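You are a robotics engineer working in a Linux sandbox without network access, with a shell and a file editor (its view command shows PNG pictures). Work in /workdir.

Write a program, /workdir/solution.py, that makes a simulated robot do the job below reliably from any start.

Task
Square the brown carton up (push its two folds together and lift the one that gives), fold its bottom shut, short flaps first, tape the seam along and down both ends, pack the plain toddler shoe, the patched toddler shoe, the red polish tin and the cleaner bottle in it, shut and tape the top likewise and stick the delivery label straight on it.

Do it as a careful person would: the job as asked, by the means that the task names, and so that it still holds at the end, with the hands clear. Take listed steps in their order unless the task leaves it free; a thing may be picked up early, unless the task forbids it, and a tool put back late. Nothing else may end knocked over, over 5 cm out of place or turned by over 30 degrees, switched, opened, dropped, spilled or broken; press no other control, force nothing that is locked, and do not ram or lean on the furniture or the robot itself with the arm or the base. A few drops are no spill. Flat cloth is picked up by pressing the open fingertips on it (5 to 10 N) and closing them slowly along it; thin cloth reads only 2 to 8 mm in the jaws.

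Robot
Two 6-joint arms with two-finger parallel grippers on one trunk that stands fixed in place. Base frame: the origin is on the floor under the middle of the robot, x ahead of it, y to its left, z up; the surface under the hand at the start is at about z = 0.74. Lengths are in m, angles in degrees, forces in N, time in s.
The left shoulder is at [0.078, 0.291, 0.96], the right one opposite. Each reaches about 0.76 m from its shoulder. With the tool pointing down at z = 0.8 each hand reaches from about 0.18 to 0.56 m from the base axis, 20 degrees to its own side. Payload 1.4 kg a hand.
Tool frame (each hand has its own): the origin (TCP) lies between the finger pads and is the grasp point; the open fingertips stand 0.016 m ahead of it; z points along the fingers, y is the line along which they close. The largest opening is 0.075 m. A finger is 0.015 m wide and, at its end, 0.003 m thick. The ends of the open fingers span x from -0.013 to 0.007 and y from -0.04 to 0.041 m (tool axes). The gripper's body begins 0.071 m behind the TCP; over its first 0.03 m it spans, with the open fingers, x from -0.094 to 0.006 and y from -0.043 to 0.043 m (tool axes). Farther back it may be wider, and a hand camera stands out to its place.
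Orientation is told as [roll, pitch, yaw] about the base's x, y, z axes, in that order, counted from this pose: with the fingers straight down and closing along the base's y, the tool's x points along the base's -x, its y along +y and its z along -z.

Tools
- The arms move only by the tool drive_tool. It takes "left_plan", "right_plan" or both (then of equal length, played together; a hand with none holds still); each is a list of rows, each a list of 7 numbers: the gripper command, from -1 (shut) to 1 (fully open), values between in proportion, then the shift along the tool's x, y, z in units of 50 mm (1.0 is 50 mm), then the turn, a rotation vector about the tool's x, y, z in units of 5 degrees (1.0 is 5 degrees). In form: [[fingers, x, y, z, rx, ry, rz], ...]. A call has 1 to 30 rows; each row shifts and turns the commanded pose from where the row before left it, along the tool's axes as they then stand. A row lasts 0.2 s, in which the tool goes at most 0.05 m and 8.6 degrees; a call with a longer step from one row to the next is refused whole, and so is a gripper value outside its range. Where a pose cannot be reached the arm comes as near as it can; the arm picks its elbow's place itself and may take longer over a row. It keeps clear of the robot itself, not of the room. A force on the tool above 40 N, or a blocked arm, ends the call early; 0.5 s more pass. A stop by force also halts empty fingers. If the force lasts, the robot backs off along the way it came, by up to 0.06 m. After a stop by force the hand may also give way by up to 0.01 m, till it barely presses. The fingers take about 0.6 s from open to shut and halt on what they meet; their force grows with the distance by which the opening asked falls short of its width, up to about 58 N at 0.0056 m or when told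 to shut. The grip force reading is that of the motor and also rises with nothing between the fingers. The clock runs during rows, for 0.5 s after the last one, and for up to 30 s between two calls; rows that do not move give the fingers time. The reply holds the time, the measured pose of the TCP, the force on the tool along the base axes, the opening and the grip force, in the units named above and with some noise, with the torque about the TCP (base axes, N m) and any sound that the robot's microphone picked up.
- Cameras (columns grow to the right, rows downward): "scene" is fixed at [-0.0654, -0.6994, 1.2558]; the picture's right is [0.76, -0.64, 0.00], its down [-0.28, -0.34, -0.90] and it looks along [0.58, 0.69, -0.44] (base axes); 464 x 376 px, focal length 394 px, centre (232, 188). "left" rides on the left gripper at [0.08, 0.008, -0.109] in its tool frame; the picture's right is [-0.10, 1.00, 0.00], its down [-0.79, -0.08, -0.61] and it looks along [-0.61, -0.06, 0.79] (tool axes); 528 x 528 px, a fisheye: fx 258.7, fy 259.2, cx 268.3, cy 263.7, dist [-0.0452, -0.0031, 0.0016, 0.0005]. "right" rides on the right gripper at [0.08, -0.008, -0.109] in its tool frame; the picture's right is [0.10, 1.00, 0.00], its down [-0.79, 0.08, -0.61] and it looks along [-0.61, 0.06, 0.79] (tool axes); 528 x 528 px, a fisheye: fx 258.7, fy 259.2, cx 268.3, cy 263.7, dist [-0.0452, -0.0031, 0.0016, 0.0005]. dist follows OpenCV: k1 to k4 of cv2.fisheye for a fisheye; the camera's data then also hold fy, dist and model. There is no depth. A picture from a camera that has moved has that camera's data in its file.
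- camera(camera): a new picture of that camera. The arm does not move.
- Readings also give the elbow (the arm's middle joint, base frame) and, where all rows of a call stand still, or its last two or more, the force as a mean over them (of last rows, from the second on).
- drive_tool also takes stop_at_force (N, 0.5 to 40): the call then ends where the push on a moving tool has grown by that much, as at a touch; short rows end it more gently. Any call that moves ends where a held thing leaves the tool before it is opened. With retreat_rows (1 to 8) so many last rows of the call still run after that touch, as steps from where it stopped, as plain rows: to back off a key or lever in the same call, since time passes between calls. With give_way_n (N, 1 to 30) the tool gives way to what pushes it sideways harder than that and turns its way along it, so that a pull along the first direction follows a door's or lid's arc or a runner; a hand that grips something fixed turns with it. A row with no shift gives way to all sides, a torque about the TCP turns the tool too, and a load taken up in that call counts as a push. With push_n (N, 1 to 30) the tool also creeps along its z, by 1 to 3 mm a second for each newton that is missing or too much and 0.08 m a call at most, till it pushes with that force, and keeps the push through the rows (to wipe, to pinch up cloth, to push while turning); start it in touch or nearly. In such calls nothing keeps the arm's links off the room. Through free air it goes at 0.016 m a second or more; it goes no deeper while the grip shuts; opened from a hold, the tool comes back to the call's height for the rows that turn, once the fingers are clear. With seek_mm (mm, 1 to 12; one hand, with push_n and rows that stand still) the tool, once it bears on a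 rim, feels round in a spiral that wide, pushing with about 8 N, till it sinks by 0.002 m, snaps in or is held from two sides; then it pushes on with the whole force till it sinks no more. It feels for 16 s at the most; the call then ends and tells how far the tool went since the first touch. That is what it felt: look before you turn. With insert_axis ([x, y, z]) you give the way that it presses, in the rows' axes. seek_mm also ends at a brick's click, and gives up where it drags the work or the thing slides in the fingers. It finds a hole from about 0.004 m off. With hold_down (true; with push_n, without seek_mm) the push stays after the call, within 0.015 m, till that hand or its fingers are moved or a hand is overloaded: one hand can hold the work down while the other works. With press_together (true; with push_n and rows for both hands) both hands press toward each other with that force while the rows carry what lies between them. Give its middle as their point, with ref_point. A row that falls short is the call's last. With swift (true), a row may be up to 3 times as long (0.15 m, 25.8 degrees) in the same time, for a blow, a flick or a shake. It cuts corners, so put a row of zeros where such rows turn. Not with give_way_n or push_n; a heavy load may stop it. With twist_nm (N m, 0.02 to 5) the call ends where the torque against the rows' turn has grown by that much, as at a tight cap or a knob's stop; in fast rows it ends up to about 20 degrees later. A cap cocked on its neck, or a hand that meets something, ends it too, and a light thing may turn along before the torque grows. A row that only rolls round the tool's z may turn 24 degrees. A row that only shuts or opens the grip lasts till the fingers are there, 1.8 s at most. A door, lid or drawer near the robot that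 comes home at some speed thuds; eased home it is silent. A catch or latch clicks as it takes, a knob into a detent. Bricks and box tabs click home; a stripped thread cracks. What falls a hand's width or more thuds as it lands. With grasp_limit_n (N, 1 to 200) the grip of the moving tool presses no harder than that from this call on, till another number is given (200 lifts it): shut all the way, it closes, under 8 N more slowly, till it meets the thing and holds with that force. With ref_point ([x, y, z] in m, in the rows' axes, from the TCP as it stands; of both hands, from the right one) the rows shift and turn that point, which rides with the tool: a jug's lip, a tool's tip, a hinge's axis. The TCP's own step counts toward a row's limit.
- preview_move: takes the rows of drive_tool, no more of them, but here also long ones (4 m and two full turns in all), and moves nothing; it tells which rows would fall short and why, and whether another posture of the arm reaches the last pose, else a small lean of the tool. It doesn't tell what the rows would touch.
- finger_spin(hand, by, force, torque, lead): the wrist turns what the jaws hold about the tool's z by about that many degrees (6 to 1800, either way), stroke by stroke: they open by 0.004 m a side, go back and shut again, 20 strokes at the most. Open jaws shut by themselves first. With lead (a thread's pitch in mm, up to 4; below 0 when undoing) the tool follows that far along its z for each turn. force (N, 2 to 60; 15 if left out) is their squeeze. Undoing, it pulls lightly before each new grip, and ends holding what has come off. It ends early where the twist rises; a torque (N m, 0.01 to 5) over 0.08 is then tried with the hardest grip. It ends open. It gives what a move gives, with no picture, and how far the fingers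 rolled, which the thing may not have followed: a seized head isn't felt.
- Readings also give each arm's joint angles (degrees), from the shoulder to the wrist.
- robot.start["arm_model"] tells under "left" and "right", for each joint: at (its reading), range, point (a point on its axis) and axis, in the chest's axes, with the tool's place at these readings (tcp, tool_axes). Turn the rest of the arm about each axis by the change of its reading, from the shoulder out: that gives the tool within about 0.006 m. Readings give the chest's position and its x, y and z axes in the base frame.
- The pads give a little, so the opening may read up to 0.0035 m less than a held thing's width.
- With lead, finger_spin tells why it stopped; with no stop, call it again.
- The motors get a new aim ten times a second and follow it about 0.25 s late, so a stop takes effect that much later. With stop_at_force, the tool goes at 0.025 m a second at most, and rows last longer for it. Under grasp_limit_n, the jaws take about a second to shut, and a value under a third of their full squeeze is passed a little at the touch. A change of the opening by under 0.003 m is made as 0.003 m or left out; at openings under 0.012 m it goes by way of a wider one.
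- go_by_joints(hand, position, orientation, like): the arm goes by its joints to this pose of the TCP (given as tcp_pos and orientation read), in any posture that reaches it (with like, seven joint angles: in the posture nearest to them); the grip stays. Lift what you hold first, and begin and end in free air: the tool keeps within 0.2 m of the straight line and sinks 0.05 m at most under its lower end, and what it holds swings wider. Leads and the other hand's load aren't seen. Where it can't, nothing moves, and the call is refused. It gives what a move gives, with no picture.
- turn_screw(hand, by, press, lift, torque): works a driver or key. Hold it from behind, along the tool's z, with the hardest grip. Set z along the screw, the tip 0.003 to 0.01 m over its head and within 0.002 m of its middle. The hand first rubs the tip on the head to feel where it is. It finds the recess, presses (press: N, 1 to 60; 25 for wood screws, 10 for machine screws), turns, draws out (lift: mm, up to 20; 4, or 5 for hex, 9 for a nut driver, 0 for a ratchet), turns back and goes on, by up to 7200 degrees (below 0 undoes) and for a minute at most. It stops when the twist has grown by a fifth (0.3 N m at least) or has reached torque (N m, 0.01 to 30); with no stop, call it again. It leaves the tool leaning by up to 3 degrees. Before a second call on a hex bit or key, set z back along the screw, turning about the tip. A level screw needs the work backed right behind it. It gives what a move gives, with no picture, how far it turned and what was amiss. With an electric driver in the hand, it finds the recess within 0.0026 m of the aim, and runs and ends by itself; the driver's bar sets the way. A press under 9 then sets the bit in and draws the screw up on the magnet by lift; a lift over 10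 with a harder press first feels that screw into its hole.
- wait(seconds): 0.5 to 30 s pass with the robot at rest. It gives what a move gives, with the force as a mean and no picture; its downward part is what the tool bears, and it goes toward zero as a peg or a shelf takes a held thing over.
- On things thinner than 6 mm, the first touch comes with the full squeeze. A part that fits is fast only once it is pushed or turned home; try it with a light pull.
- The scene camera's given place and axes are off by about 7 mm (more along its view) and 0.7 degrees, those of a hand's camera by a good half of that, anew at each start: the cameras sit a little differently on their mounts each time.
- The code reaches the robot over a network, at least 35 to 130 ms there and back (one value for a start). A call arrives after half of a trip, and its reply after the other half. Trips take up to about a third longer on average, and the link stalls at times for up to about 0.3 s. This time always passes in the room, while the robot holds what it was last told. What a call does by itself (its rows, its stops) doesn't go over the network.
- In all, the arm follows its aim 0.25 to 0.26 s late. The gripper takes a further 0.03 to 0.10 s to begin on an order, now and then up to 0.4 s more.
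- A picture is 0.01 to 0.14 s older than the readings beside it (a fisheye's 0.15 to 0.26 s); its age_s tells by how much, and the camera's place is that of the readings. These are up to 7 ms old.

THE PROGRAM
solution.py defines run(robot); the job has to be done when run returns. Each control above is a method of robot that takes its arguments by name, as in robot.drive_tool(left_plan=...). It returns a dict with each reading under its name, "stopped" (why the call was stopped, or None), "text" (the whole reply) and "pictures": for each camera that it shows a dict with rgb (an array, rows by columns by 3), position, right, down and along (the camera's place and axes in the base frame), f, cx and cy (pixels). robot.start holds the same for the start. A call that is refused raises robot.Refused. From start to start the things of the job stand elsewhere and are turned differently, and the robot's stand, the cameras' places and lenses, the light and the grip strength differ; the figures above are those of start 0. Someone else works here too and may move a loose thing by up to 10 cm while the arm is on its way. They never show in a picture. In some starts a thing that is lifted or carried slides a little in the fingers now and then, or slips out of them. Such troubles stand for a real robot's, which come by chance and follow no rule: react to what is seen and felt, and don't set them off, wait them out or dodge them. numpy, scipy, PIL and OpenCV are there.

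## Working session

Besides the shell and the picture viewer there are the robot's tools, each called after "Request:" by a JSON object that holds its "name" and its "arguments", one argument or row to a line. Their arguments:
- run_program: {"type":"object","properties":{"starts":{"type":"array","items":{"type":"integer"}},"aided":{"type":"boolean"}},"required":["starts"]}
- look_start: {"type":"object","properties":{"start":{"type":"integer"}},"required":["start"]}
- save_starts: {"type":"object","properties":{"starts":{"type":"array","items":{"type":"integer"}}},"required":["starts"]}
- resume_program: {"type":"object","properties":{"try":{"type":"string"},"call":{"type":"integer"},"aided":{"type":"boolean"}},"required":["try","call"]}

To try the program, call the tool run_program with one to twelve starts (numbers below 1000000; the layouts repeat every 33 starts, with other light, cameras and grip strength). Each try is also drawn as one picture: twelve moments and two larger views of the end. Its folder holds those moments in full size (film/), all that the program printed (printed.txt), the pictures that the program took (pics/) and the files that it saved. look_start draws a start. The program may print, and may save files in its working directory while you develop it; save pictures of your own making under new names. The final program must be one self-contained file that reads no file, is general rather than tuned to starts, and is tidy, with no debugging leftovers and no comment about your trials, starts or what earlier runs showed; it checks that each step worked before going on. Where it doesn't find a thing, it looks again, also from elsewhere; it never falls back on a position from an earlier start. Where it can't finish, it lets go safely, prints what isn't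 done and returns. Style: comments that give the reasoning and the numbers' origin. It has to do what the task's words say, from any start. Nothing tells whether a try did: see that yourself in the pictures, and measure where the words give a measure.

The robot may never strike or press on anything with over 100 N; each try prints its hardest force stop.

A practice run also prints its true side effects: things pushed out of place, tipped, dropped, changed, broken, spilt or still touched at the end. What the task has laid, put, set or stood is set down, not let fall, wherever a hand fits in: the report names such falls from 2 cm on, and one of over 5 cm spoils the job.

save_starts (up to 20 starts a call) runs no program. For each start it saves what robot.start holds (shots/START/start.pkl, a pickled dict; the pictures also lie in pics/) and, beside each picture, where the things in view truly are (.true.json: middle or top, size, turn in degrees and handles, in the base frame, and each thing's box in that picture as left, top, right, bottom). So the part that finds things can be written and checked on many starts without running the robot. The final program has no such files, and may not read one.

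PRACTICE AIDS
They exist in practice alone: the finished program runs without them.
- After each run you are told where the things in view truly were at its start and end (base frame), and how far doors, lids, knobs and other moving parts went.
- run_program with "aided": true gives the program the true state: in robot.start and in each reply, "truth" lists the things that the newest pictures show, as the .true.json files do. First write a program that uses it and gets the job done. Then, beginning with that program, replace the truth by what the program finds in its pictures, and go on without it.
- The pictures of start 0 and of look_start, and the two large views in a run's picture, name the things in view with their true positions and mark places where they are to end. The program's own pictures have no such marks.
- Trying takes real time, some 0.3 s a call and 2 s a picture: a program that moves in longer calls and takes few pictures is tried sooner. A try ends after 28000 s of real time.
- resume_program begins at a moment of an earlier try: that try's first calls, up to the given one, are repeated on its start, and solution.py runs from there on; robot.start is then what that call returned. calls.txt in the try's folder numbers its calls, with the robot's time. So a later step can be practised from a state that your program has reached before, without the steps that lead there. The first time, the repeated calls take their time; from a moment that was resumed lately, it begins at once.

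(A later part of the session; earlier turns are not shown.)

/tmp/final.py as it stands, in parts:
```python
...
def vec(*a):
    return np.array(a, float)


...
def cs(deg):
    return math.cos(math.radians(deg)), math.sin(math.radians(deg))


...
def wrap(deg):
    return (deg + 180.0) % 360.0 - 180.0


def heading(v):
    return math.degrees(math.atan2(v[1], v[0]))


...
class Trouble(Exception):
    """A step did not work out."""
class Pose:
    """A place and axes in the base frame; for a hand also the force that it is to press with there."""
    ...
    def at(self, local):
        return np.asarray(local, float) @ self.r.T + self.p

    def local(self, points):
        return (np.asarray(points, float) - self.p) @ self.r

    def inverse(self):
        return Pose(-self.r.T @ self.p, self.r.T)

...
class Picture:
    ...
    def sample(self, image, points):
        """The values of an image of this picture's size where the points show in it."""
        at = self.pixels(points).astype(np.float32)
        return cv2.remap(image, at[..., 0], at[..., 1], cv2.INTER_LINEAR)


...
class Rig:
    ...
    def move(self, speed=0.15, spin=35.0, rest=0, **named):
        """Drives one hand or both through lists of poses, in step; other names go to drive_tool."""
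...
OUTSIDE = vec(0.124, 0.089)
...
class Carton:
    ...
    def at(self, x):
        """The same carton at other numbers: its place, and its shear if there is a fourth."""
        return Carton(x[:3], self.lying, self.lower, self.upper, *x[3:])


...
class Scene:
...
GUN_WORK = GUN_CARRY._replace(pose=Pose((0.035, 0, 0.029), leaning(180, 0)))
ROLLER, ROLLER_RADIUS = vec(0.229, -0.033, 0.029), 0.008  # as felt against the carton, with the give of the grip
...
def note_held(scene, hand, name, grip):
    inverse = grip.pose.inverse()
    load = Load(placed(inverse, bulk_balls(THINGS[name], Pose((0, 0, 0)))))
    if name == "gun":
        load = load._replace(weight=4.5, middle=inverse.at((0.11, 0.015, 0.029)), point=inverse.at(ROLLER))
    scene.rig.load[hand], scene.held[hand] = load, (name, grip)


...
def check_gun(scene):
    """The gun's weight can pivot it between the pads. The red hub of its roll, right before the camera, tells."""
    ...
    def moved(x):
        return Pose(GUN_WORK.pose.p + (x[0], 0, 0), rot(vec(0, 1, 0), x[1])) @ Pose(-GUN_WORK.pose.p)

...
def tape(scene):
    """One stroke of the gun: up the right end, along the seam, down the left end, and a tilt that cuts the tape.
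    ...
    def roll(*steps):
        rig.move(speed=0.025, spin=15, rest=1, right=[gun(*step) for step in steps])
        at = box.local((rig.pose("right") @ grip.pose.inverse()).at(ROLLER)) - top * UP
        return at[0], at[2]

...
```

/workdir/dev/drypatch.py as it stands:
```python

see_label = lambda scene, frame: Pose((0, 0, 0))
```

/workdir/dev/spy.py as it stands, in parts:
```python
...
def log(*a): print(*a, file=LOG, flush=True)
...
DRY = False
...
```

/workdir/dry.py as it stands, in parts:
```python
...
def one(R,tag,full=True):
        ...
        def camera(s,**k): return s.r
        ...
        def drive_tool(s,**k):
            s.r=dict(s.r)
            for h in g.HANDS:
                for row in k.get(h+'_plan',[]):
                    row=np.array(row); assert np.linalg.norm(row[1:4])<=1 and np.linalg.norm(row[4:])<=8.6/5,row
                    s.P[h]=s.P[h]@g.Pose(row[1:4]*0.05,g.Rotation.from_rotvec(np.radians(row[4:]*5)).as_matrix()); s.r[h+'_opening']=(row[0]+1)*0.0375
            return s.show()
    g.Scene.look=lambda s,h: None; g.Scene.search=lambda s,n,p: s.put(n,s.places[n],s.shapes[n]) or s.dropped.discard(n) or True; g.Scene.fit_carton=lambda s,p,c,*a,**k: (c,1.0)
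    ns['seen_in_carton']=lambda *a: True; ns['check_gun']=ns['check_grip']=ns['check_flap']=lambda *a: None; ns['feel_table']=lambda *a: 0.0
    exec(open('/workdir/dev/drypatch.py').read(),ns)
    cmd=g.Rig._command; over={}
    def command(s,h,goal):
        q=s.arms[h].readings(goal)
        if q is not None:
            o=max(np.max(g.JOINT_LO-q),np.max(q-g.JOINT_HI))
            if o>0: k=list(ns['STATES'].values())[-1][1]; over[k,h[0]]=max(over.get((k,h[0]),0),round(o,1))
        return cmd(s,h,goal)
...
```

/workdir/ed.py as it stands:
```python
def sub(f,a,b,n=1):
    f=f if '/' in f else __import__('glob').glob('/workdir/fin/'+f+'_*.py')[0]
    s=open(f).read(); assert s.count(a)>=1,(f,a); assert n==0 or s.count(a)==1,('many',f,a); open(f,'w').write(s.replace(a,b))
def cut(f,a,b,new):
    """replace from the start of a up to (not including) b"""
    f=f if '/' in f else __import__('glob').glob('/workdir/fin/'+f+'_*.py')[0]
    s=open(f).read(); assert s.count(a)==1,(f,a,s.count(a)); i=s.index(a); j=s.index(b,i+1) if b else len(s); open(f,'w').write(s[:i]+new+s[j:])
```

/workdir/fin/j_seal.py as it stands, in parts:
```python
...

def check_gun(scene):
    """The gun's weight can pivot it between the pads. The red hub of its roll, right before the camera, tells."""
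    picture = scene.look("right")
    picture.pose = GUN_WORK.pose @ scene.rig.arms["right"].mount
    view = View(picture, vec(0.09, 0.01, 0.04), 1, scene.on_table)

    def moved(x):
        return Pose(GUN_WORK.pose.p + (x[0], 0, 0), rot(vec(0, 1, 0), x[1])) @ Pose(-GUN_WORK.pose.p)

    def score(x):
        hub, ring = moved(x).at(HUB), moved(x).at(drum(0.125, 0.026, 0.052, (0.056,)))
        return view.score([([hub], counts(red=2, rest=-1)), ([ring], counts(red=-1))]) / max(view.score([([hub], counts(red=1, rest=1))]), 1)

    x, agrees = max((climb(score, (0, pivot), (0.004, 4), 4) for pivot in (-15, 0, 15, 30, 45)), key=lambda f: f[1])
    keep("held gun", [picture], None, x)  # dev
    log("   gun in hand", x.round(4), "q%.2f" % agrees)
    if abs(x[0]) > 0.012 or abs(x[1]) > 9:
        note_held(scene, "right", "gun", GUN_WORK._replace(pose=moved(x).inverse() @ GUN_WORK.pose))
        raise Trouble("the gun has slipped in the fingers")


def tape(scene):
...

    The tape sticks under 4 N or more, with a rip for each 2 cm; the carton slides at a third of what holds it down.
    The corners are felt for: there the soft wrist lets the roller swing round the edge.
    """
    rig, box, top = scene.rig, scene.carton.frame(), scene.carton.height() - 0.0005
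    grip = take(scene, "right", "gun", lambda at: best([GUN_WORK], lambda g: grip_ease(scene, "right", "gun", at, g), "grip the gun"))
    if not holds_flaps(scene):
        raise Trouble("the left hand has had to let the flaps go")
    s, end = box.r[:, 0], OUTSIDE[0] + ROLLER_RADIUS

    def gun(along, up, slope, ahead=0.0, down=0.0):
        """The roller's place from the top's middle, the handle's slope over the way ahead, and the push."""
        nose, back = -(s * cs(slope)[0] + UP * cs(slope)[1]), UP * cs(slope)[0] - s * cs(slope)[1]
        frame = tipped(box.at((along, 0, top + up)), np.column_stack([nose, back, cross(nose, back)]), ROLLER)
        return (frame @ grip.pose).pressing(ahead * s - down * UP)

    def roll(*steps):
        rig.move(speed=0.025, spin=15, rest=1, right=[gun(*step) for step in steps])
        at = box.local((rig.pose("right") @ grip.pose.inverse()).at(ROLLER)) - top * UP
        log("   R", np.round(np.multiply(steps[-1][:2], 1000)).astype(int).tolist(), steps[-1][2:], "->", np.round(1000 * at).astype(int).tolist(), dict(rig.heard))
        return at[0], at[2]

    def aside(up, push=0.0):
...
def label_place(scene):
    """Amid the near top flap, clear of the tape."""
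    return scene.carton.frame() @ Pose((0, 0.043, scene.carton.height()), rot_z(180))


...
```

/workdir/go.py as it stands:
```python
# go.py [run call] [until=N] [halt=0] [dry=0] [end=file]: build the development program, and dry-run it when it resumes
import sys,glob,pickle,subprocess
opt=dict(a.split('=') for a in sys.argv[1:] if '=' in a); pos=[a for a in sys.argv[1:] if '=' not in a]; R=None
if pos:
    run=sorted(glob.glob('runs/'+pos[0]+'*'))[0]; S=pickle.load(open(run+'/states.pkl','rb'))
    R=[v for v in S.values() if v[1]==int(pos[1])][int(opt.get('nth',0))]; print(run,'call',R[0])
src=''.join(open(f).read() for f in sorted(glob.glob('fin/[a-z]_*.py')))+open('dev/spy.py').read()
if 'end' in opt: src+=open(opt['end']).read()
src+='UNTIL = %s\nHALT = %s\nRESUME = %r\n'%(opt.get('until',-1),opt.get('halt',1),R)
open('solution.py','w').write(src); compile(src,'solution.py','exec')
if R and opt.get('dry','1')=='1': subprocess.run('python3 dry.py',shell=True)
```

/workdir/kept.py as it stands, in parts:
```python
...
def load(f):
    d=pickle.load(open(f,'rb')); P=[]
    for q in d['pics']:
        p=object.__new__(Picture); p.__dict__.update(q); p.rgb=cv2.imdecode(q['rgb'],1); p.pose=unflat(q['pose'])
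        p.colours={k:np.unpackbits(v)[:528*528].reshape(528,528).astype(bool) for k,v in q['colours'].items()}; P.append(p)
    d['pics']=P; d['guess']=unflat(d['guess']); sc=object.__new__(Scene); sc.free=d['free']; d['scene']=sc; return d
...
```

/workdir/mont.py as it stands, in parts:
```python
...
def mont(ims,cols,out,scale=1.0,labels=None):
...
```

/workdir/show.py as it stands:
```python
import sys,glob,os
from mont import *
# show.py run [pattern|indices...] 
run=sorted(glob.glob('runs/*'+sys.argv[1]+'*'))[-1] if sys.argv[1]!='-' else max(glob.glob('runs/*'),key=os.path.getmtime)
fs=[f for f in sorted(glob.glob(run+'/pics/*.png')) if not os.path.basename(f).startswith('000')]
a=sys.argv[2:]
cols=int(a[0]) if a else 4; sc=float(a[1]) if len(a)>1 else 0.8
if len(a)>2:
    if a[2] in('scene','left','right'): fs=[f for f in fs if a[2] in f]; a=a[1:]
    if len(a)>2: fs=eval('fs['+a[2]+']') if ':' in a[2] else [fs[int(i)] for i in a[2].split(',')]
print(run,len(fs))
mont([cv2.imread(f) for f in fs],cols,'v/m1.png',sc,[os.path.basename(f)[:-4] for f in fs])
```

```bash
cd /workdir && g(){ awk -v s=$2 -v k=$3 '/^==/{n=$2; if(n==s)c++} n==s&&c==k' runs/$1/log.txt | grep -B1 -E "^   R .*\((92|48|45, 1, 7|35, -7)|gun in hand" | grep -v '^--' | sed -E 's/  +/ /g; s/.rip.: //; s/, / /g; s/heard://' | paste - - | sed -n '1,5p;9,20p' | cut -c1-150; echo; }; g 114_start34 10 1; g 114_start34 10 2; g 114_start34 23 1; g 114_start34 23 2;  g 114_start33 10 1; grep -h "gun in hand" runs/114_*/log.txt | tr -s ' ' | cut -c14- | tr '\n' ';'
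```

```text
#283 cam right 	 gun in hand [0.001 5. ] q0.89
#294 R[522,-202,1140] F[1,0,-1] o22 e[2,3,4] ! rip rip	 R [-87 14] (92 1 9) -> [-78 3 12] {6}
#300 R[308,29,1117] F[0,-3,2] o22 e[3,0,5] ! rip	 R [87 12] (48 1 8) -> [94 -1 8] {14}
#301 R[296,43,1111] F[2,-2,2] o22 e[3,-1,3]	 R [97 8] (45 1 7) -> [102 -4 8] {14}
#302 R[293,46,1111] F[1,-3,0] o22 e[3,-2,3]	 R [102 8] (45 1 7) -> [107 -3 8] {14}
#306 R[279,60,1111] F[1,-1,3] o22 e[2,-2,2]	 R [122 8] (45 1 7) -> [127 -3 8] {14}
#307 R[273,66,1098] F[0,-2,-5] o22 e[-1,0,-12]	 R [127 8] (45 1 7) -> [144 4 -12] {14}
#311 R[253,90,1063] F[-4,5,-4] o22 e[-10,15,-7]	 R [138 -18] (35 -7) -> [135 -1 -15] {14}
#312 R[252,92,1023] F[-4,4,-1] o22 e[-9,16,-6]	 R [138 -56] (35 -7 1) -> [135 -2 -54] {14}

#381 cam right 	 gun in hand [0. 3.] q0.85
#392 R[521,-203,1139] F[4,-2,2] o22 e[3,1,6] ! rip	 R [-86 13] (92 1 9) -> [-82 4 10] {5}
#398 R[307,27,1114] F[-1,-3,2] o22 e[4,0,6] ! rip	 R [88 10] (48 1 8) -> [91 -1 7] {14}
#399 R[294,41,1108] F[1,-2,4] o22 e[3,0,4]	 R [98 7] (45 1 7) -> [100 -2 7] {14}
#400 R[291,45,1108] F[0,-3,3] o22 e[3,0,4] ! rip	 R [103 7] (45 1 7) -> [106 -2 7] {15}
#404 R[278,58,1108] F[1,-3,0] o22 e[4,-1,2]	 R [123 7] (45 1 7) -> [123 -2 7] {15}
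#405 R[271,66,1096] F[-1,-1,-2] o22 e[0,2,-10]	 R [128 7] (45 1 7) -> [143 3 -12] {15}
#409 R[252,88,1060] F[-5,6,-4] o22 e[-10,18,-7] ! rip	 R [137 -19] (35 -7) -> [134 -2 -18] {16}
#410 R[251,89,1022] F[-5,4,-1] o22 e[-10,17,-6] ! rip	 R [137 -57] (35 -7 1) -> [134 -3 -56] {17}

#712 cam right 	 gun in hand [0.001 5.5 ] q0.89
#723 R[511,-199,1056] F[3,-1,4] o22 e[3,2,6] ! rip	 R [-88 14] (92 1 9) -> [-83 2 11] {5}
#729 R[303,39,1031] F[-1,-4,3] o22 e[4,1,3] ! rip	 R [86 11] (48 1 8) -> [88 -3 8] {14}
#730 R[291,53,1024] F[1,-4,3] o22 e[4,0,1]	 R [96 8] (45 1 7) -> [96 -4 8] {14}
#731 R[288,57,1024] F[-1,-4,2] o22 e[4,-1,0]	 R [101 8] (45 1 7) -> [100 -4 8] {14}
#735 R[275,72,1024] F[0,-4,3] o22 e[4,0,-1]	 R [121 8] (45 1 7) -> [121 -5 7] {14}
#736 R[267,78,1011] F[0,-2,-4] o22 e[0,2,-15]	 R [126 8] (45 1 7) -> [141 2 -14] {14}
#740 R[249,102,976] F[-6,4,-3] o22 e[-8,18,-8]	 R [135 -18] (35 -7) -> [133 -3 -19] {14}
#741 R[248,104,938] F[-3,4,-1] o22 e[-8,18,-6]	 R [135 -56] (35 -7 1) -> [133 -4 -57] {14}

#810 cam right 	 gun in hand [0.001 1.5 ] q0.86
#821 R[524,-190,1056] F[4,-2,2] o22 e[4,3,4] ! rip	 R [-86 13] (92 1 9) -> [-81 0 10] {5}
#827 R[299,31,1030] F[0,-1,4] o22 e[5,2,5] ! rip	 R [88 10] (48 1 8) -> [90 -4 6] {14}
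#828 R[287,45,1023] F[0,-4,5] o22 e[5,2,2]	 R [98 6] (45 1 7) -> [98 -7 6] {14}
#829 R[282,48,1023] F[0,-2,3] o22 e[4,2,2] ! rip	 R [103 6] (45 1 7) -> [103 -6 7] {15}
#833 R[268,62,1023] F[0,-3,3] o22 e[4,1,1]	 R [123 6] (45 1 7) -> [123 -6 6] {15}
#834 R[260,67,1008] F[0,-1,-4] o22 e[0,3,-14]	 R [128 6] (45 1 7) -> [143 3 -16] {15}
#838 R[242,88,973] F[-4,9,-7] o22 e[-9,17,-11] ! rip	 R [136 -20] (35 -7) -> [133 -4 -22] {16}
#839 R[242,90,936] F[-5,6,-1] o22 e[-8,17,-8] ! rip	 R [136 -58] (35 -7 1) -> [133 -5 -59] {17}

#239 cam right 	 gun in hand [0. 2.5] q0.96
#250 R[511,-208,1152] F[3,-2,2] o22 e[3,1,5] ! rip rip	 R [-87 13] (92 1 9) -> [-79 6 11] {6}
#256 R[306,32,1128] F[1,-1,4] o22 e[4,-2,8] ! rip	 R [87 11] (48 1 8) -> [88 0 9] {14}
#257 R[294,46,1122] F[-1,-3,3] o22 e[3,-2,5]	 R [97 9] (45 1 7) -> [97 -1 9] {14}
#258 R[291,49,1121] F[0,-4,2] o22 e[4,-3,4]	 R [102 9] (45 1 7) -> [101 -1 9] {14}
#262 R[276,65,1121] F[0,-3,1] o22 e[2,-3,3]	 R [122 9] (45 1 7) -> [122 0 9] {15}
#263 R[271,71,1110] F[0,-1,-2] o22 e[0,0,-8]	 R [127 9] (45 1 7) -> [139 5 -8] {15}
#267 R[254,95,1072] F[-5,8,-5] o22 e[-10,16,-6] ! rip	 R [135 -17] (35 -7) -> [132 -2 -16] {16}
#268 R[252,96,1031] F[-4,4,-1] o22 e[-10,17,-6] ! rip	 R [135 -55] (35 -7 1) -> [132 -2 -55] {17}

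[0. 2.5] q0.96;[0.002 2. ] q0.99;[0.001 5. ] q0.89;[0. 3.] q0.85;[0.001 5.5 ] q0.89;[0.001 1.5 ] q0.86;[0.0005 4. ] q0.94;[0.0005 4. ] q0.93;[0. 2.5] q0.94;[0.0015 3. ] q0.94;[0. 2.] q0.93;[0.001 4.5 ] q0.91;[0. 3.] q0.92;[-0.0025 4. ] q0.97;[-0.0005 3. ] q0.88;[0.0005 3. ] q0.91;[0.0015 2.5 ] q0.94;[0.002 3. ] q0.91;[0.0005 3. ] q0.92;[0. 4.] q0.95;[0.0015 2.5 ] q0.93;[0.001 1.5 ] q0.96;[0.001 2. ] q0.90;[0.003 6. ] q0.77;[ 0. 20.] q0.86;[-0.001 3.5 ] q0.90;[0.001 3. ] q0.89;[0.0015 2. ] q0.90;
```

```bash
cd /workdir && cat kept.py | cut -c1-200; cat mont.py | cut -c1-200; ls runs/114_start34/film runs/114_start34/pics | head -30 | tr '\n' ' '
```

```text
# kept.py: load fits saved by keep(); draw overlays
import glob,pickle,sys,os
from mont import mont
src=''.join(open(f).read() for f in sorted(glob.glob('/workdir/fin/[a-z]_*.py')))
spy=open('/workdir/dev/spy.py').read().replace('open("log.txt", "w")','open("/dev/null","w")')
exec(src+spy); DRY=True
def load(f):
    d=pickle.load(open(f,'rb')); P=[]
    for q in d['pics']:
        p=object.__new__(Picture); p.__dict__.update(q); p.rgb=cv2.imdecode(q['rgb'],1); p.pose=unflat(q['pose'])
        p.colours={k:np.unpackbits(v)[:528*528].reshape(528,528).astype(bool) for k,v in q['colours'].items()}; P.append(p)
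    d['pics']=P; d['guess']=unflat(d['guess']); sc=object.__new__(Scene); sc.free=d['free']; d['scene']=sc; return d
def true_carton(d):
    T=d['truth']; g=d['guess']
    if 'brown carton' not in T: return None
    th=next((T[n]['now'] for n in('left wall','right wall') if n in T),None)
    if th is None and 'back wall' in T: th=180-T['back wall']['now']
    f=T['brown carton']; c=np.array(f['centre'][:2])
    if 'back wall' in T: mid=(c+T['back wall']['centre'][:2])/2
    else: return None
    return vec(*mid, f['yaw']+180*round((g.place[2]-f['yaw'])/180), 90-th)
def draw(p,parts,col,img=None):
    img=p.rgb[...,::-1].copy() if img is None else img
    for solids,_ in parts:
        for s in solids:
            try: h=spatial.ConvexHull(s,qhull_options='QJ')
            except Exception: continue
            E={tuple(sorted(e)) for t in h.simplices for e in itertools.combinations(t,2)} if len(s)>8 else [(i,j) for i in range(len(s)) for j in range(i) if bin(i^j).count('1')==1]
            for i,j in E: cv2.polylines(img,[np.round(16*p.pixels(np.linspace(s[i],s[j],8))).astype(np.int32)],False,col,1,cv2.LINE_AA,4)
    return img
def classes(p):
    img=np.zeros((528,528,3),np.uint8)
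    for k,c in dict(teal=(120,120,0),brown=(40,110,190),red=(0,0,255),green=(0,255,0),white=(255,255,255)).items(): img[p.colours[k]]=c
    img[~p.colours['shown']]=60
    return img
import cv2,numpy as np,sys
def mont(ims,cols,out,scale=1.0,labels=None):
    ims=[cv2.resize(i,None,fx=scale,fy=scale,interpolation=cv2.INTER_AREA if scale<1 else cv2.INTER_CUBIC) for i in ims]
    h=max(i.shape[0] for i in ims); w=max(i.shape[1] for i in ims)
    rows=(len(ims)+cols-1)//cols
    M=np.zeros((rows*h,cols*w,3),np.uint8)
    for k,i in enumerate(ims):
        r,c=divmod(k,cols); M[r*h:r*h+i.shape[0],c*w:c*w+i.shape[1]]=i
        if labels: cv2.putText(M,str(labels[k]),(c*w+4,r*h+16),0,0.55,(0,255,255),2)
    cv2.imwrite(out,M)
runs/114_start34/film: 00_0s.png 01_47s.png 02_115s.png 03_181s.png 04_285s.png 05_449s.png 06_655s.png 07_816s.png 08_1012s.png 09_1247s.png 10_1475s.png 11_1743s.png  runs/114_start34/pics: 000_left.json 000_left.png 000_right.json 000_right.png 000_scene.json 000_scene.png 002_left.json 002_left.png 004_right.json 004_right.png 011_left.json 011_left.png 014_left.json 014_left.png 018_left.json 
```

```bash
cd /workdir && cat > tops.py <<'EOF'
# tops.py run: the finished top of each start, seen from straight above (from the last label check), 0.8 mm a pixel
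from kept import *
ims=[];L=[]
for r in sorted(glob.glob('runs/'+sys.argv[1]+'*')):
    fs=sorted(glob.glob(r+'/fit_*held_label.pkl'),key=lambda f:int(f.split('fit_')[1].split('_')[0]))
    if not fs: continue
    d=load(fs[-1]); top=d['guess']@Pose((0,0.043,0)); x,y=np.meshgrid(np.arange(-.15,.15,.0008),np.arange(.11,-.11,-.0008))
    p=d['pics'][-1]; im=p.sample(p.rgb,top.at(np.stack([x,y,0*x],-1)))[...,::-1].copy(); ims.append(im)
    piv=[l.split()[-2].strip(']') if l.split()[-2]!=']' else l.split()[-3] for l in open(r+'/log.txt') if 'gun in hand' in l]; L.append(r.split('start')[1]+' p'+piv[-1])
mont(ims,4,'v/m1.png',1,L)
EOF
rm -f v/m1.png; python3 tops.py 114
```

```text
(no output)
```

View /workdir/v/m1.png

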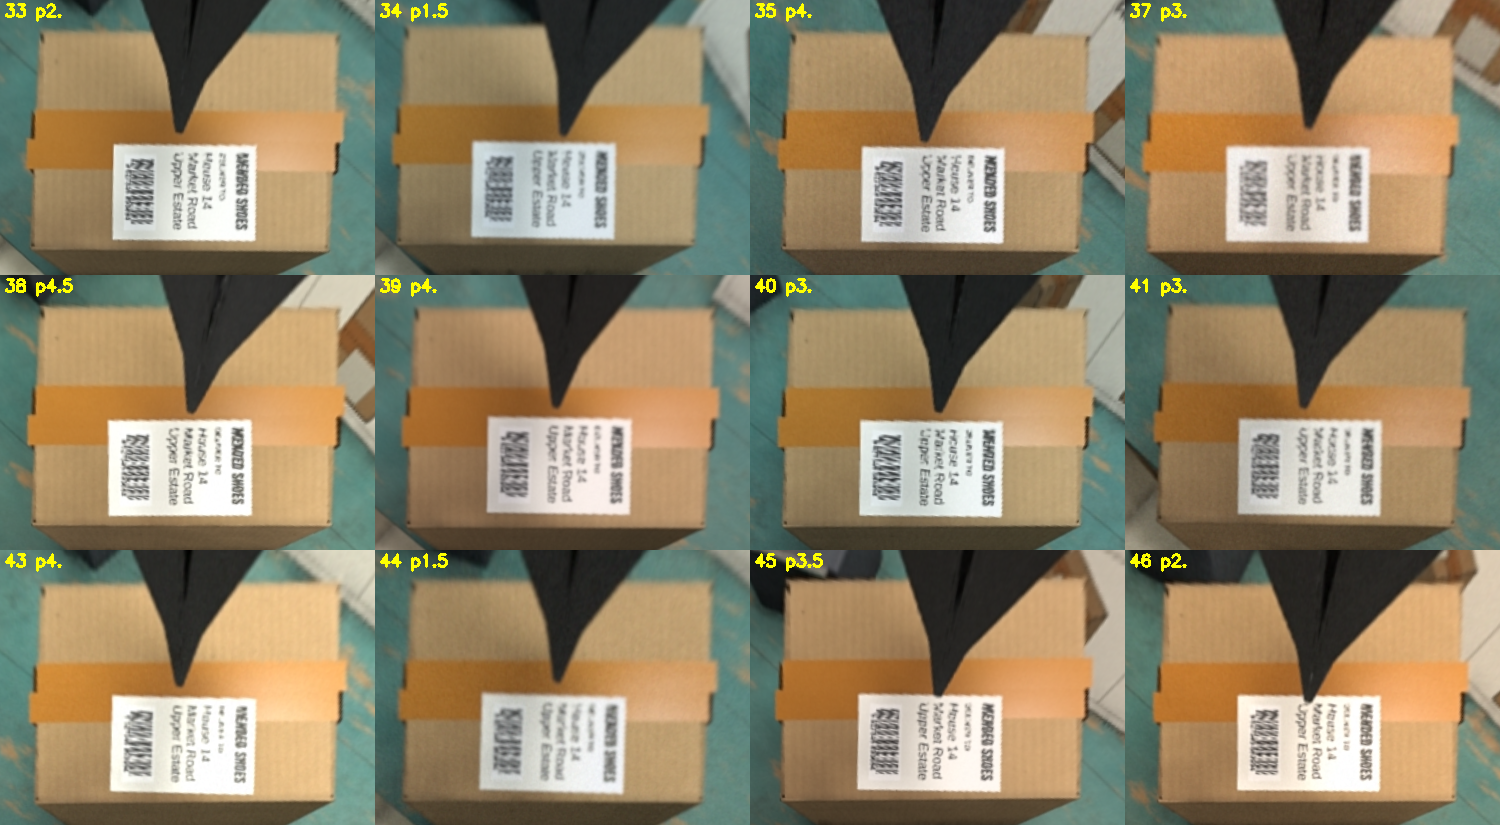

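```bash
cd /workdir && cat > t_piv.py <<'EOF'
from kept import *
for f in sorted(glob.glob('runs/11[3]*/fit_*held_gun.pkl')+glob.glob('runs/107*/fit_*held_gun.pkl'))[:14]:
    d=load(f); T=d['truth']; t=T.get('red tape gun'); c=T.get('brown carton')
    print(f[5:-13],d['x'].round(3),t and {k:v for k,v in t.items() if k in('centre','handles','yaw','tilt')}, c and c['yaw'])
EOF
python3 t_piv.py | cut -c1-250
```

```text
107_start21/fit_262 [0.003 3.   ] {'centre': [0.601, -0.289, 1.013], 'yaw': 134.0, 'tilt': 90, 'handles': [[0.603, -0.29, 1.108]]} -48.0
107_start21/fit_649 [0.002 4.   ] {'centre': [0.594, -0.288, 0.931], 'yaw': 134.0, 'tilt': 90, 'handles': [[0.597, -0.29, 1.026]]} -49.0
107_start24/fit_263 [-0.002  3.   ] {'centre': [0.591, -0.299, 1.017], 'yaw': 129.0, 'tilt': 90, 'handles': [[0.592, -0.301, 1.112]]} -49.0
107_start24/fit_644 [0.  4.5] {'centre': [0.585, -0.29, 0.932], 'yaw': 130.0, 'tilt': 90, 'handles': [[0.586, -0.292, 1.027]]} -48.0
107_start27/fit_245 [-0.001  4.   ] {'centre': [0.604, -0.299, 1.014], 'yaw': 134.0, 'tilt': 90, 'handles': [[0.606, -0.301, 1.109]]} -47.0
107_start27/fit_622 [0.001 3.5  ] {'centre': [0.59, -0.296, 0.931], 'yaw': 131.0, 'tilt': 90, 'handles': [[0.593, -0.298, 1.026]]} -49.0
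107_start28/fit_263 [-0.002  2.5  ] {'centre': [0.592, -0.295, 1.018], 'yaw': 131.0, 'tilt': 90, 'handles': [[0.593, -0.297, 1.113]]} -48.0
107_start28/fit_654 [0.002 5.   ] {'centre': [0.585, -0.289, 0.933], 'yaw': 130.0, 'tilt': 90, 'handles': [[0.586, -0.291, 1.028]]} -49.0
107_start29/fit_260 [0.001 3.   ] {'centre': [0.597, -0.301, 1.013], 'yaw': 131.0, 'tilt': 90, 'handles': [[0.598, -0.302, 1.108]]} -49.0
107_start29/fit_616 [0.002 9.5  ] {'centre': [0.598, -0.288, 0.931], 'yaw': 109.0, 'tilt': 95, 'handles': [[0.594, -0.295, 1.026]]} -48.0
107_start29/fit_651 [0. 3.] {'centre': [0.591, -0.293, 0.932], 'yaw': 133.0, 'tilt': 90, 'handles': [[0.593, -0.295, 1.027]]} -48.0
107_start30/fit_282 [0.  5.5] {'centre': [0.648, -0.286, 1.014], 'yaw': 132.0, 'tilt': 90, 'handles': [[0.649, -0.288, 1.109]]} -46.0
107_start31/fit_301 [-0.   2.5] {'centre': [0.603, -0.299, 1.015], 'yaw': 134.0, 'tilt': 90, 'handles': [[0.605, -0.3, 1.11]]} -47.0
107_start31/fit_660 [0.002 1.   ] {'centre': [0.586, -0.294, 0.927], 'yaw': 133.0, 'tilt': 90, 'handles': [[0.588, -0.296, 1.022]]} -48.0
```

```bash
cd /workdir && cat >> dev/spy.py <<'EOF'
def true_gun(box):
    if not SPY.truth or DRY: return ""
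    SPY.camera(camera="scene"); t = SPY.now.get("red tape gun"); w = SPY.now.get("brown carton")
    if not t or not w: return ""
    a, b = box.local(t["handles"][0]), box.local(t["centre"])
    return "gunf %.0f %.0f roller %.0f wall %s y%.0f" % (1000 * a[1], 1000 * b[1], 1000 * (a[1] + 2.42 * (b[1] - a[1])), np.round(1000 * box.local(w["centre"])[:2]).astype(int).tolist(), wrap(w["yaw"] - heading(box.r[:, 0])))
EOF
python3 - <<'EOF'
from ed import *
sub('j','np.round(1000 * at).astype(int).tolist(), dict(rig.heard))','np.round(1000 * at).astype(int).tolist(), dict(rig.heard), true_gun(box) if steps[-1][3:] in ((7,), (1, 9), (1, 8), (-7,)) else "")')
EOF
python3 go.py 114_start34 10 until=11 dry=0
```

```text
runs/114_start34 call 267
```

Request:
{"name": "resume_program", "arguments": {
  "try": "114_start34",
  "call": 267,
  "aided": true
}}

```text
start 34: the program ran to its end; ended at 591 s after 58 calls; force stops 0; side effects: parcel gun is still touched; picture: runs/115_start34/film.png
truly, at the start (base frame, m): brown carton middle [0.38, -0.159, 0.742], turned -76.0 degrees; plain toddler shoe middle [0.426, 0.163, 0.761], turned 142.0 degrees; brown carton inside top [0.331, -0.171, 0.828], turned -76.0 degrees; patched toddler shoe middle [0.385, 0.024, 0.761], turned -91.0 degrees; red polish tin middle [0.555, 0.004, 0.752], turned -89.0 degrees; cleaner bottle middle [0.65, -0.037, 0.784], turned 3.0 degrees; delivery label middle [0.641, 0.077, 0.815], turned -86.0 degrees; brown carton left bottom flap middle [0.279, -0.147, 0.749], turned to 0.0 degrees (shut 90.0, open 0.0); brown carton front bottom flap middle [0.284, -0.182, 0.742], turned to 0.0 degrees (shut 90.0, open 0.0); brown carton left wall middle [0.371, -0.125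, 0.749], turned to 2.0 degrees (shut 90.0, open 0.0); brown carton back bottom flap middle [0.324, -0.347, 0.752], turned to 0.0 degrees (shut 90.0, open 0.0); brown carton left top flap middle [0.463, -0.102, 0.749], turned to 0.0 degrees (shut 90.0, open 0.0); brown carton front top flap middle [0.476, -0.135, 0.742], turned to 0.0 degrees (shut 90.0, open 0.0); brown carton back wall middle [0.42, -0.324, 0.752], turned to 178.0 degrees (shut 90.0, open 0.0); brown carton right bottom flap middle [0.337, -0.381, 0.745], turned to -0.0 degrees (shut 90.0, open 0.0); brown carton right wall middle [0.429, -0.358, 0.745], turned to 2.0 degrees (shut 90.0, open 0.0)
truly, at the end (base frame, m): brown carton middle [0.367, -0.178, 0.881], turned -47.0 degrees; plain toddler shoe middle [0.511, 0.208, 0.761], turned 143.0 degrees; brown carton inside top [0.43, -0.119, 0.931], turned -47.0 degrees; patched toddler shoe middle [0.335, 0.218, 0.761], turned -67.0 degrees; red polish tin middle [0.547, 0.068, 0.752], turned -20.0 degrees; cleaner bottle middle [0.65, -0.037, 0.784], turned 3.0 degrees; delivery label middle [0.641, 0.077, 0.815], turned -86.0 degrees; red tape gun middle [0.286, 0.057, 1.032], turned -43.0 degrees; brown carton left bottom flap middle [0.375, -0.058, 0.931], turned to 93.1 degrees (shut 90.0, open 0.0); brown carton left wall middle [0.344, -0.028, 0.881], turned to 92.1 degrees (shut 90.0, open 0.0); brown carton back bottom flap middle [0.458, -0.084, 0.937], turned to 90.3 degrees (shut 90.0, open 0.0); brown carton front bottom flap middle [0.399, -0.148, 0.937], turned to 90.2 degrees (shut 90.0, open 0.0); brown carton left top flap middle [0.344, -0.028, 0.787], turned to 0.0 degrees (shut 90.0, open 0.0); brown carton back wall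 middle [0.489, -0.054, 0.881], turned to 87.9 degrees (shut 90.0, open 0.0); brown carton right bottom flap middle [0.481, -0.174, 0.933], turned to 90.2 degrees (shut 90.0, open 0.0); brown carton back top flap middle [0.488, -0.055, 0.783], turned to 1.5 degrees (shut 90.0, open 0.0)
truly, parts that move: brown carton left bottom flap turns from 90 (shut) to 0 (open) degrees: 0 at the start, 0 to 152.8 on the way, 93.1 at the end; brown carton front bottom flap turns from 90 (shut) to 0 (open) degrees: 0 at the start, -1.7 to 90.3 on the way, 90.2 at the end; brown carton left wall turns from 90 (shut) to 0 (open) degrees: 2 at the start, 2 to 135 on the way, 92.1 at the end; brown carton back bottom flap turns from 90 (shut) to 0 (open) degrees: 0 at the start, -10.4 to 90.3 on the way, 90.3 at the end; brown carton left top flap turns from 90 (shut) to 0 (open) degrees: 0 at the start, 0 to 0 on the way, 0 at the end; brown carton front top flap turns from 90 (shut) to 0 (open) degrees: 0 at the start, -0.1 to 1.4 on the way, 1.1 at the end; brown carton back wall turns from 90 (shut) to 0 (open) degrees: 178 at the start, 45 to 178 on the way, 87.9 at the end; brown carton right bottom flap turns from 90 (shut) to 0 (open) degrees: -0 at the start, -0 to 147.8 on the way, 90.2 at the end
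Trying to tape the bottom: the strip of tape is not whole
```

```bash
cd /workdir && grep -E "gunf|gun in hand|^   tape|search gun" runs/115_start34/log.txt | sed -E 's/  +/ /g; s/.rip.: //; s/, / /g' | cut -c1-150; rm -f v/m1.png; python3 show.py - 4 0.8 scene -8:
```

```text
 search gun 0.322 -0.700 15 off 7 -2 -0 q0.81 
 search gun 0.323 -0.700 15 off 8 -2 0 q0.87 
 gun in hand [-0.001 6.5 ] q0.89
 R [-132 -50] (102 7) -> [-129 0 -49] {1} gunf -1 -5 roller -10 wall [-1 90] y-179
 R [-87 14] (92 1 9) -> [-79 4 11] {6} gunf -1 -3 roller -6 wall [0 91] y-179
 R [87 11] (48 1 8) -> [90 0 7] {14} gunf -2 -6 roller -11 wall [0 91] y-179
 R [136 -19] (35 -7) -> [134 -2 -17] {14} gunf -2 -7 roller -14 wall [0 91] y-179
 tape 4 10 {14 'snap': 1} False wall [0 89 141] y-179 t90
runs/115_start34 7
```

View /workdir/v/m1.png

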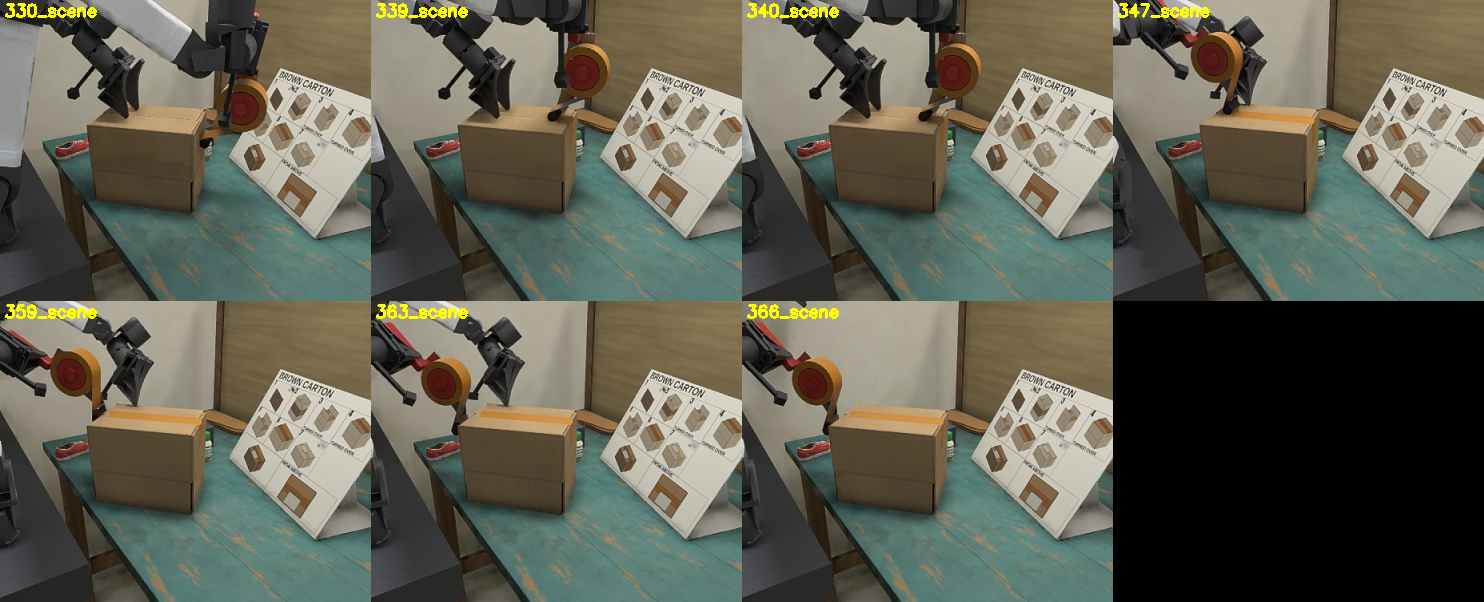

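```bash
cd /workdir && cat > t_piv.py <<'EOF'
from kept import *
rows=[]
for f in sorted(glob.glob('runs/1*/fit_*held_gun.pkl')):
    d=load(f); T=d['truth']; t=T.get('red tape gun'); c=T.get('brown carton')
    if not t or not c: continue
    n=vec(*cs(c['yaw']+90),0); n*=-np.sign(n[0]); w=np.array(c['centre'])
    b=T.get('back wall'); 
    a,m=np.array(t['handles'][0]),np.array(t['centre'])
    mid=(w+b['centre'])/2 if b else w+n*0.087*np.sign((a-w)@n)
    fa,fm=(a-mid)@n*1000,(m-mid)@n*1000
    rows.append((d['x'][0]*1000,d['x'][1],fa,fm,fa+2.42*(fm-fa))); print(f[5:-13],np.round(rows[-1],1),bool(b))
R=np.array(rows); R=R[R[:,1]<12]
print('mean',R.mean(0).round(1),'sd',R.std(0).round(1)); k=np.polyfit(R[:,1],R[:,4],1); print(k,np.std(R[:,4]-np.polyval(k,R[:,1])))
EOF
python3 t_piv.py | cut -c1-250
```

```text
102_start3/fit_240 [  -1.    41.   -11.2  -50.8 -107.1] True
103_start3/fit_240 [ 0.   3.  -0.7 -0.4 -0.1] True
104_start3/fit_247 [   5.5   39.5   16.1  -34.8 -107.2] True
104_start3/fit_282 [-1.   3.  -5.9 -5.  -3.8] True
106_start26/fit_256 [-0.5  2.   1.3  0.7 -0. ] True
106_start26/fit_669 [  2.    6.    0.9  -4.  -11. ] True
106_start26/fit_778 [ 0.   2.5  0.6 -0.8 -2.8] True
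107_start21/fit_262 [  3.    3.  -11.8 -10.9  -9.8] True
107_start21/fit_649 [  1.5   4.  -13.1 -12.2 -10.8] True
107_start24/fit_263 [-2.5  3.   0.2 -0.4 -1.2] True
107_start24/fit_644 [0.  4.5 3.7 3.1 2.2] True
107_start27/fit_245 [-1.   4.  -4.  -3.9 -3.8] True
107_start27/fit_622 [ 1.   3.5 -6.2 -5.3 -3.9] True
107_start28/fit_263 [-1.5  2.5  0.1 -0.5 -1.3] True
107_start28/fit_654 [ 1.5  5.  -4.1 -4.7 -5.5] True
107_start29/fit_260 [ 1.   3.  -0.7 -0.6 -0.4] True
107_start29/fit_616 [  2.5   9.5   0.8  -6.8 -17.7] True
107_start29/fit_651 [0.  3.  1.6 1.7 1.9] True
107_start30/fit_282 [ 0.5  5.5 -5.3 -6.  -7. ] True
107_start31/fit_301 [-0.5  2.5 -4.4 -3.7 -2.6] True
107_start31/fit_660 [2.  1.  0.8 0.9 1.2] True
107_start32/fit_263 [-1.   3.  -1.7 -2.3 -3.2] True
107_start32/fit_620 [ 1.   4.  -2.8 -2.6 -2.4] True
107_start9/fit_302 [  2.    7.5  -3.4 -11.1 -22. ] True
107_start9/fit_342 [ 0.   2.5 -1.3 -0.5  0.7] True
107_start9/fit_746 [ 0.   3.  -1.3 -1.8 -2.5] True
108_start9/fit_302 [  3.    7.5   0.8  -7.5 -19.3] True
113_start63/fit_245 [ 0.   3.5 -0.3 -1.  -2.1] True
113_start63/fit_620 [ 1.   4.5 -2.5 -1.8 -0.8] True
115_start34/fit_283 [-1.   6.5 -2.  -4.7 -8.6] True
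mean [ 0.5  4.  -2.2 -3.3 -4.9] sd [1.4 1.9 3.7 3.8 6.2]
[-2.7268  6.0848] 3.550271283355101
```

```bash
cd /workdir && awk '/^==/{n=$2} n==8||n==9||n==19||n==20||n==21' runs/107_start21/log.txt | grep -E "carton [0-9]|gun in|wall|^   R .*\((102, 7\)|92|48|35, -7)|search gun" | sed -E 's/  +/ /g; s/.rip.: //; s/, / /g' | cut -c1-150; grep -E "calibrate" runs/107_start21/log.txt; for r in runs/10[67]* runs/113*; do echo -n "$r: "; grep -E "^   carton [0-9].*off" $r/log.txt | awk '{x+=$6;y+=$7;t+=$8;n++} END{printf "%.1f %.1f %.1f\n",x/n,y/n,t/n}'; done
```

```text
 carton 0.432 -0.112 133 off 1 4 1 shear 2 q1.00
 search gun 0.318 -0.704 24 off 1 0 -1 q0.75
 search gun 0.320 -0.701 24 off 3 3 -1 q0.83
 gun in hand [0.003 3. ] q0.93
 R [-134 -50] (102 7) -> [-130 1 -49] {1}
 R [-89 16] (92 1 9) -> [-83 5 13] {5}
wall [-2 91 141] y179 t90
 R [85 13] (48 1 8) -> [89 0 11] {14}
 R [138 -15] (35 -7) -> [135 0 -16] {16}
 R [138 -53] (35 -7 1) -> [135 0 -55] {17}
 tape 4 11 {17 'snap': 1} True wall [-2 90 141] y179 t90
 carton 0.425 -0.110 132 shear -2 q0.97
 search gun 0.327 -0.700 25 off 0 2 -0 q0.78
 search gun 0.331 -0.700 25 off 4 2 0 q0.85
 gun in hand [0.0015 4. ] q0.92
 R [-132 -50] (102 7) -> [-130 5 -52] {1}
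 R [-87 13] (92 1 9) -> [-82 5 11] {5}
wall [-4 -85 57] y179 t90
 R [87 11] (48 1 8) -> [87 -1 10] {14}
 R [136 -16] (35 -7) -> [133 -1 -19] {16}
 R [136 -54] (35 -7 1) -> [133 -2 -55] {18}
 tape 4 11 {18 'snap': 1} True wall [-4 -85 57] y179 t90
 carton 0.423 -0.108 132 shear -2 q0.99
calibrate 1346 [179 205 192 179 135  80 168 199  83 142 150  51  97 147  93 105 257  96 134] miss 0.41 play 0.58 errors 0.68
runs/106_start26: -1.1 0.9 -0.1
runs/107_start21: -0.1 1.6 -0.1
runs/107_start24: 1.4 -1.7 -0.8
runs/107_start27: -1.1 3.7 0.8
runs/107_start28: 1.9 1.5 -0.2
runs/107_start29: -3.9 2.1 0.1
runs/107_start3: 6.2 8.1 0.8
runs/107_start30: 2.3 6.3 -0.2
runs/107_start31: 2.8 5.7 0.0
runs/107_start32: 2.9 -0.1 -0.3
runs/107_start9: -9.0 5.2 -0.1
runs/113_start63: 5.9 3.4 0.3
```

```bash
cd /workdir && cat > /tmp/a.py <<'EOF'
import re,glob,collections,numpy as np
D=collections.defaultdict(list)
for f in glob.glob('/workdir/runs/10[67]*/log.txt')+glob.glob('/workdir/runs/11[34]*/log.txt'):
    for l in open(f):
        m=re.match(r'   R \[.*?\] (\(.*?\)) -> \[(.*?)\]',l)
        if m: D[m[1]].append([float(x) for x in m[2].split(',')])
for k,v in D.items():
    v=np.array(v); print(k,len(v),'f med %.1f'%np.median(v[:,1]),'p5 %.0f p95 %.0f'%tuple(np.percentile(v[:,1],(5,95))))
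EOF
python3 /tmp/a.py; cat ed.py
```

```text
(102, 2.5) 50 f med 0.0 p5 -2 p95 2
(102, 7) 50 f med 1.0 p5 -2 p95 3
(102, 7, -1) 50 f med 0.0 p5 -2 p95 2
(102, 5.5, -1) 293 f med 0.0 p5 -3 p95 11
(92, 1, 9) 48 f med 5.0 p5 2 p95 9
(48, 1, 8) 48 f med 0.5 p5 -4 p95 6
(45, 1, 7) 333 f med 0.0 p5 -5 p95 6
(37,) 48 f med -2.0 p5 -5 p95 4
(36, -2.5) 48 f med 1.5 p5 -2 p95 5
(35, -3) 48 f med 0.0 p5 -3 p95 4
(35, -7) 48 f med 0.0 p5 -3 p95 4
(35, -7, 1) 48 f med 0.0 p5 -3 p95 4
(54, -5) 48 f med -3.5 p5 -6 p95 0
(50,) 48 f med -2.0 p5 -8 p95 3
(102,) 2 f med 0.0 p5 0 p95 0
def sub(f,a,b,n=1):
    f=f if '/' in f else __import__('glob').glob('/workdir/fin/'+f+'_*.py')[0]
    s=open(f).read(); assert s.count(a)>=1,(f,a); assert n==0 or s.count(a)==1,('many',f,a); open(f,'w').write(s.replace(a,b))
def cut(f,a,b,new):
    """replace from the start of a up to (not including) b"""
    f=f if '/' in f else __import__('glob').glob('/workdir/fin/'+f+'_*.py')[0]
    s=open(f).read(); assert s.count(a)==1,(f,a,s.count(a)); i=s.index(a); j=s.index(b,i+1) if b else len(s); open(f,'w').write(s[:i]+new+s[j:])
```

```bash
cd /workdir && python3 - <<'EOF'
from ed import *
sub('j','''The red hub of its roll, right before the camera, tells."""''','''The red hub of its roll, right before the camera, tells.

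    Returns the grip as it now is: each degree takes the roller 3.4 mm off the seam, and 12 mm off the tape misses it.
    """''')
sub('j','''    if abs(x[0]) > 0.012 or abs(x[1]) > 9:
        note_held(scene, "right", "gun", GUN_WORK._replace(pose=moved(x).inverse() @ GUN_WORK.pose))
        raise Trouble("the gun has slipped in the fingers")
''','''    x[1] -= np.clip(x[1], 0, 3.5)  # the fit reads up to that much on a gun that lies true
    grip = GUN_WORK._replace(pose=moved(x).inverse() @ GUN_WORK.pose)
    note_held(scene, "right", "gun", grip)
    if abs(x[0]) > 0.012 or abs(x[1]) > 6:
        raise Trouble("the gun has slipped in the fingers")
    return grip
''')
sub('j','''    check_gun(scene)
    rig.move(left=holding''','''    grip = check_gun(scene)
    rig.move(left=holding''')
sub('j','''    s, end = box.r[:, 0], OUTSIDE[0] + ROLLER_RADIUS
''','''    s, end, lead = box.r[:, 0], OUTSIDE[0] + ROLLER_RADIUS, 0.0
''')
sub('j','box.at((along, 0, top + up))','box.at((along, lead, top + up))')
sub('j','''    def roll(*steps):
''','''    def roll(*steps):
        nonlocal lead
''')
sub('j','''        return at[0], at[2]
''','''        lead = np.clip(lead - 0.4 * np.clip(at[1], -0.004, 0.004), -0.008, 0.008)  # gently back on to the seam
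        return at[0], at[2]
''')
sub('j','Amid the near top flap, clear of the tape.','Amid the near top flap, as the instruction card shows it.')
sub('./dry.py',"ns['check_gun']=ns['check_grip']","ns['check_gun']=lambda s: g.GUN_WORK; ns['check_grip']")
EOF
python3 go.py 114_start34 10 until=11 dry=0
```

```text
runs/114_start34 call 267
```

Request:
{"name": "resume_program", "arguments": {
  "try": "114_start34",
  "call": 267,
  "aided": true
}}

```text
start 34: the program ran to its end; ended at 589 s after 54 calls; force stops 0; side effects: parcel gun is still touched; picture: runs/116_start34/film.png
truly, at the start (base frame, m): brown carton middle [0.38, -0.159, 0.742], turned -76.0 degrees; plain toddler shoe middle [0.426, 0.163, 0.761], turned 142.0 degrees; brown carton inside top [0.331, -0.171, 0.828], turned -76.0 degrees; patched toddler shoe middle [0.385, 0.024, 0.761], turned -91.0 degrees; red polish tin middle [0.555, 0.004, 0.752], turned -89.0 degrees; cleaner bottle middle [0.65, -0.037, 0.784], turned 3.0 degrees; delivery label middle [0.641, 0.077, 0.815], turned -86.0 degrees; brown carton left bottom flap middle [0.279, -0.147, 0.749], turned to 0.0 degrees (shut 90.0, open 0.0); brown carton front bottom flap middle [0.284, -0.182, 0.742], turned to 0.0 degrees (shut 90.0, open 0.0); brown carton left wall middle [0.371, -0.125, 0.749], turned to 2.0 degrees (shut 90.0, open 0.0); brown carton back bottom flap middle [0.324, -0.347, 0.752], turned to 0.0 degrees (shut 90.0, open 0.0); brown carton left top flap middle [0.463, -0.102, 0.749], turned to 0.0 degrees (shut 90.0, open 0.0); brown carton front top flap middle [0.476, -0.135, 0.742], turned to 0.0 degrees (shut 90.0, open 0.0); brown carton back wall middle [0.42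, -0.324, 0.752], turned to 178.0 degrees (shut 90.0, open 0.0); brown carton right bottom flap middle [0.337, -0.381, 0.745], turned to -0.0 degrees (shut 90.0, open 0.0); brown carton right wall middle [0.429, -0.358, 0.745], turned to 2.0 degrees (shut 90.0, open 0.0)
truly, at the end (base frame, m): brown carton middle [0.367, -0.179, 0.881], turned -47.0 degrees; plain toddler shoe middle [0.511, 0.208, 0.761], turned 143.0 degrees; brown carton inside top [0.43, -0.119, 0.931], turned -47.0 degrees; patched toddler shoe middle [0.335, 0.218, 0.761], turned -67.0 degrees; red polish tin middle [0.547, 0.068, 0.752], turned -20.0 degrees; cleaner bottle middle [0.65, -0.037, 0.784], turned 3.0 degrees; delivery label middle [0.641, 0.077, 0.815], turned -86.0 degrees; red tape gun middle [0.278, 0.052, 1.031], turned -47.0 degrees; brown carton left bottom flap middle [0.375, -0.058, 0.931], turned to 93.1 degrees (shut 90.0, open 0.0); brown carton left wall middle [0.344, -0.028, 0.881], turned to 92.1 degrees (shut 90.0, open 0.0); brown carton back bottom flap middle [0.457, -0.084, 0.937], turned to 90.3 degrees (shut 90.0, open 0.0); brown carton front bottom flap middle [0.398, -0.149, 0.937], turned to 90.2 degrees (shut 90.0, open 0.0); brown carton left top flap middle [0.344, -0.028, 0.787], turned to 0.0 degrees (shut 90.0, open 0.0); brown carton back wall middle [0.488, -0.055, 0.881], turned to 87.9 degrees (shut 90.0, open 0.0); brown carton right bottom flap middle [0.48, -0.175, 0.933], turned to 90.5 degrees (shut 90.0, open 0.0); brown carton front top flap middle [0.368, -0.177, 0.783], turned to 2.1 degrees (shut 90.0, open 0.0)
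truly, parts that move: brown carton left bottom flap turns from 90 (shut) to 0 (open) degrees: 0 at the start, 0 to 93.2 on the way, 93.1 at the end; brown carton front bottom flap turns from 90 (shut) to 0 (open) degrees: 0 at the start, 0 to 90.3 on the way, 90.2 at the end; brown carton left wall turns from 90 (shut) to 0 (open) degrees: 2 at the start, 2 to 92.1 on the way, 92.1 at the end; brown carton back bottom flap turns from 90 (shut) to 0 (open) degrees: 0 at the start, 0 to 90.3 on the way, 90.3 at the end; brown carton left top flap turns from 90 (shut) to 0 (open) degrees: 0 at the start, 0 to 0 on the way, 0 at the end; brown carton front top flap turns from 90 (shut) to 0 (open) degrees: 0 at the start, 0 to 2.1 on the way, 2.1 at the end; brown carton back wall turns from 90 (shut) to 0 (open) degrees: 178 at the start, 87.9 to 178 on the way, 87.9 at the end; brown carton right bottom flap turns from 90 (shut) to 0 (open) degrees: -0 at the start, -0 to 90.5 on the way, 90.5 at the end
```

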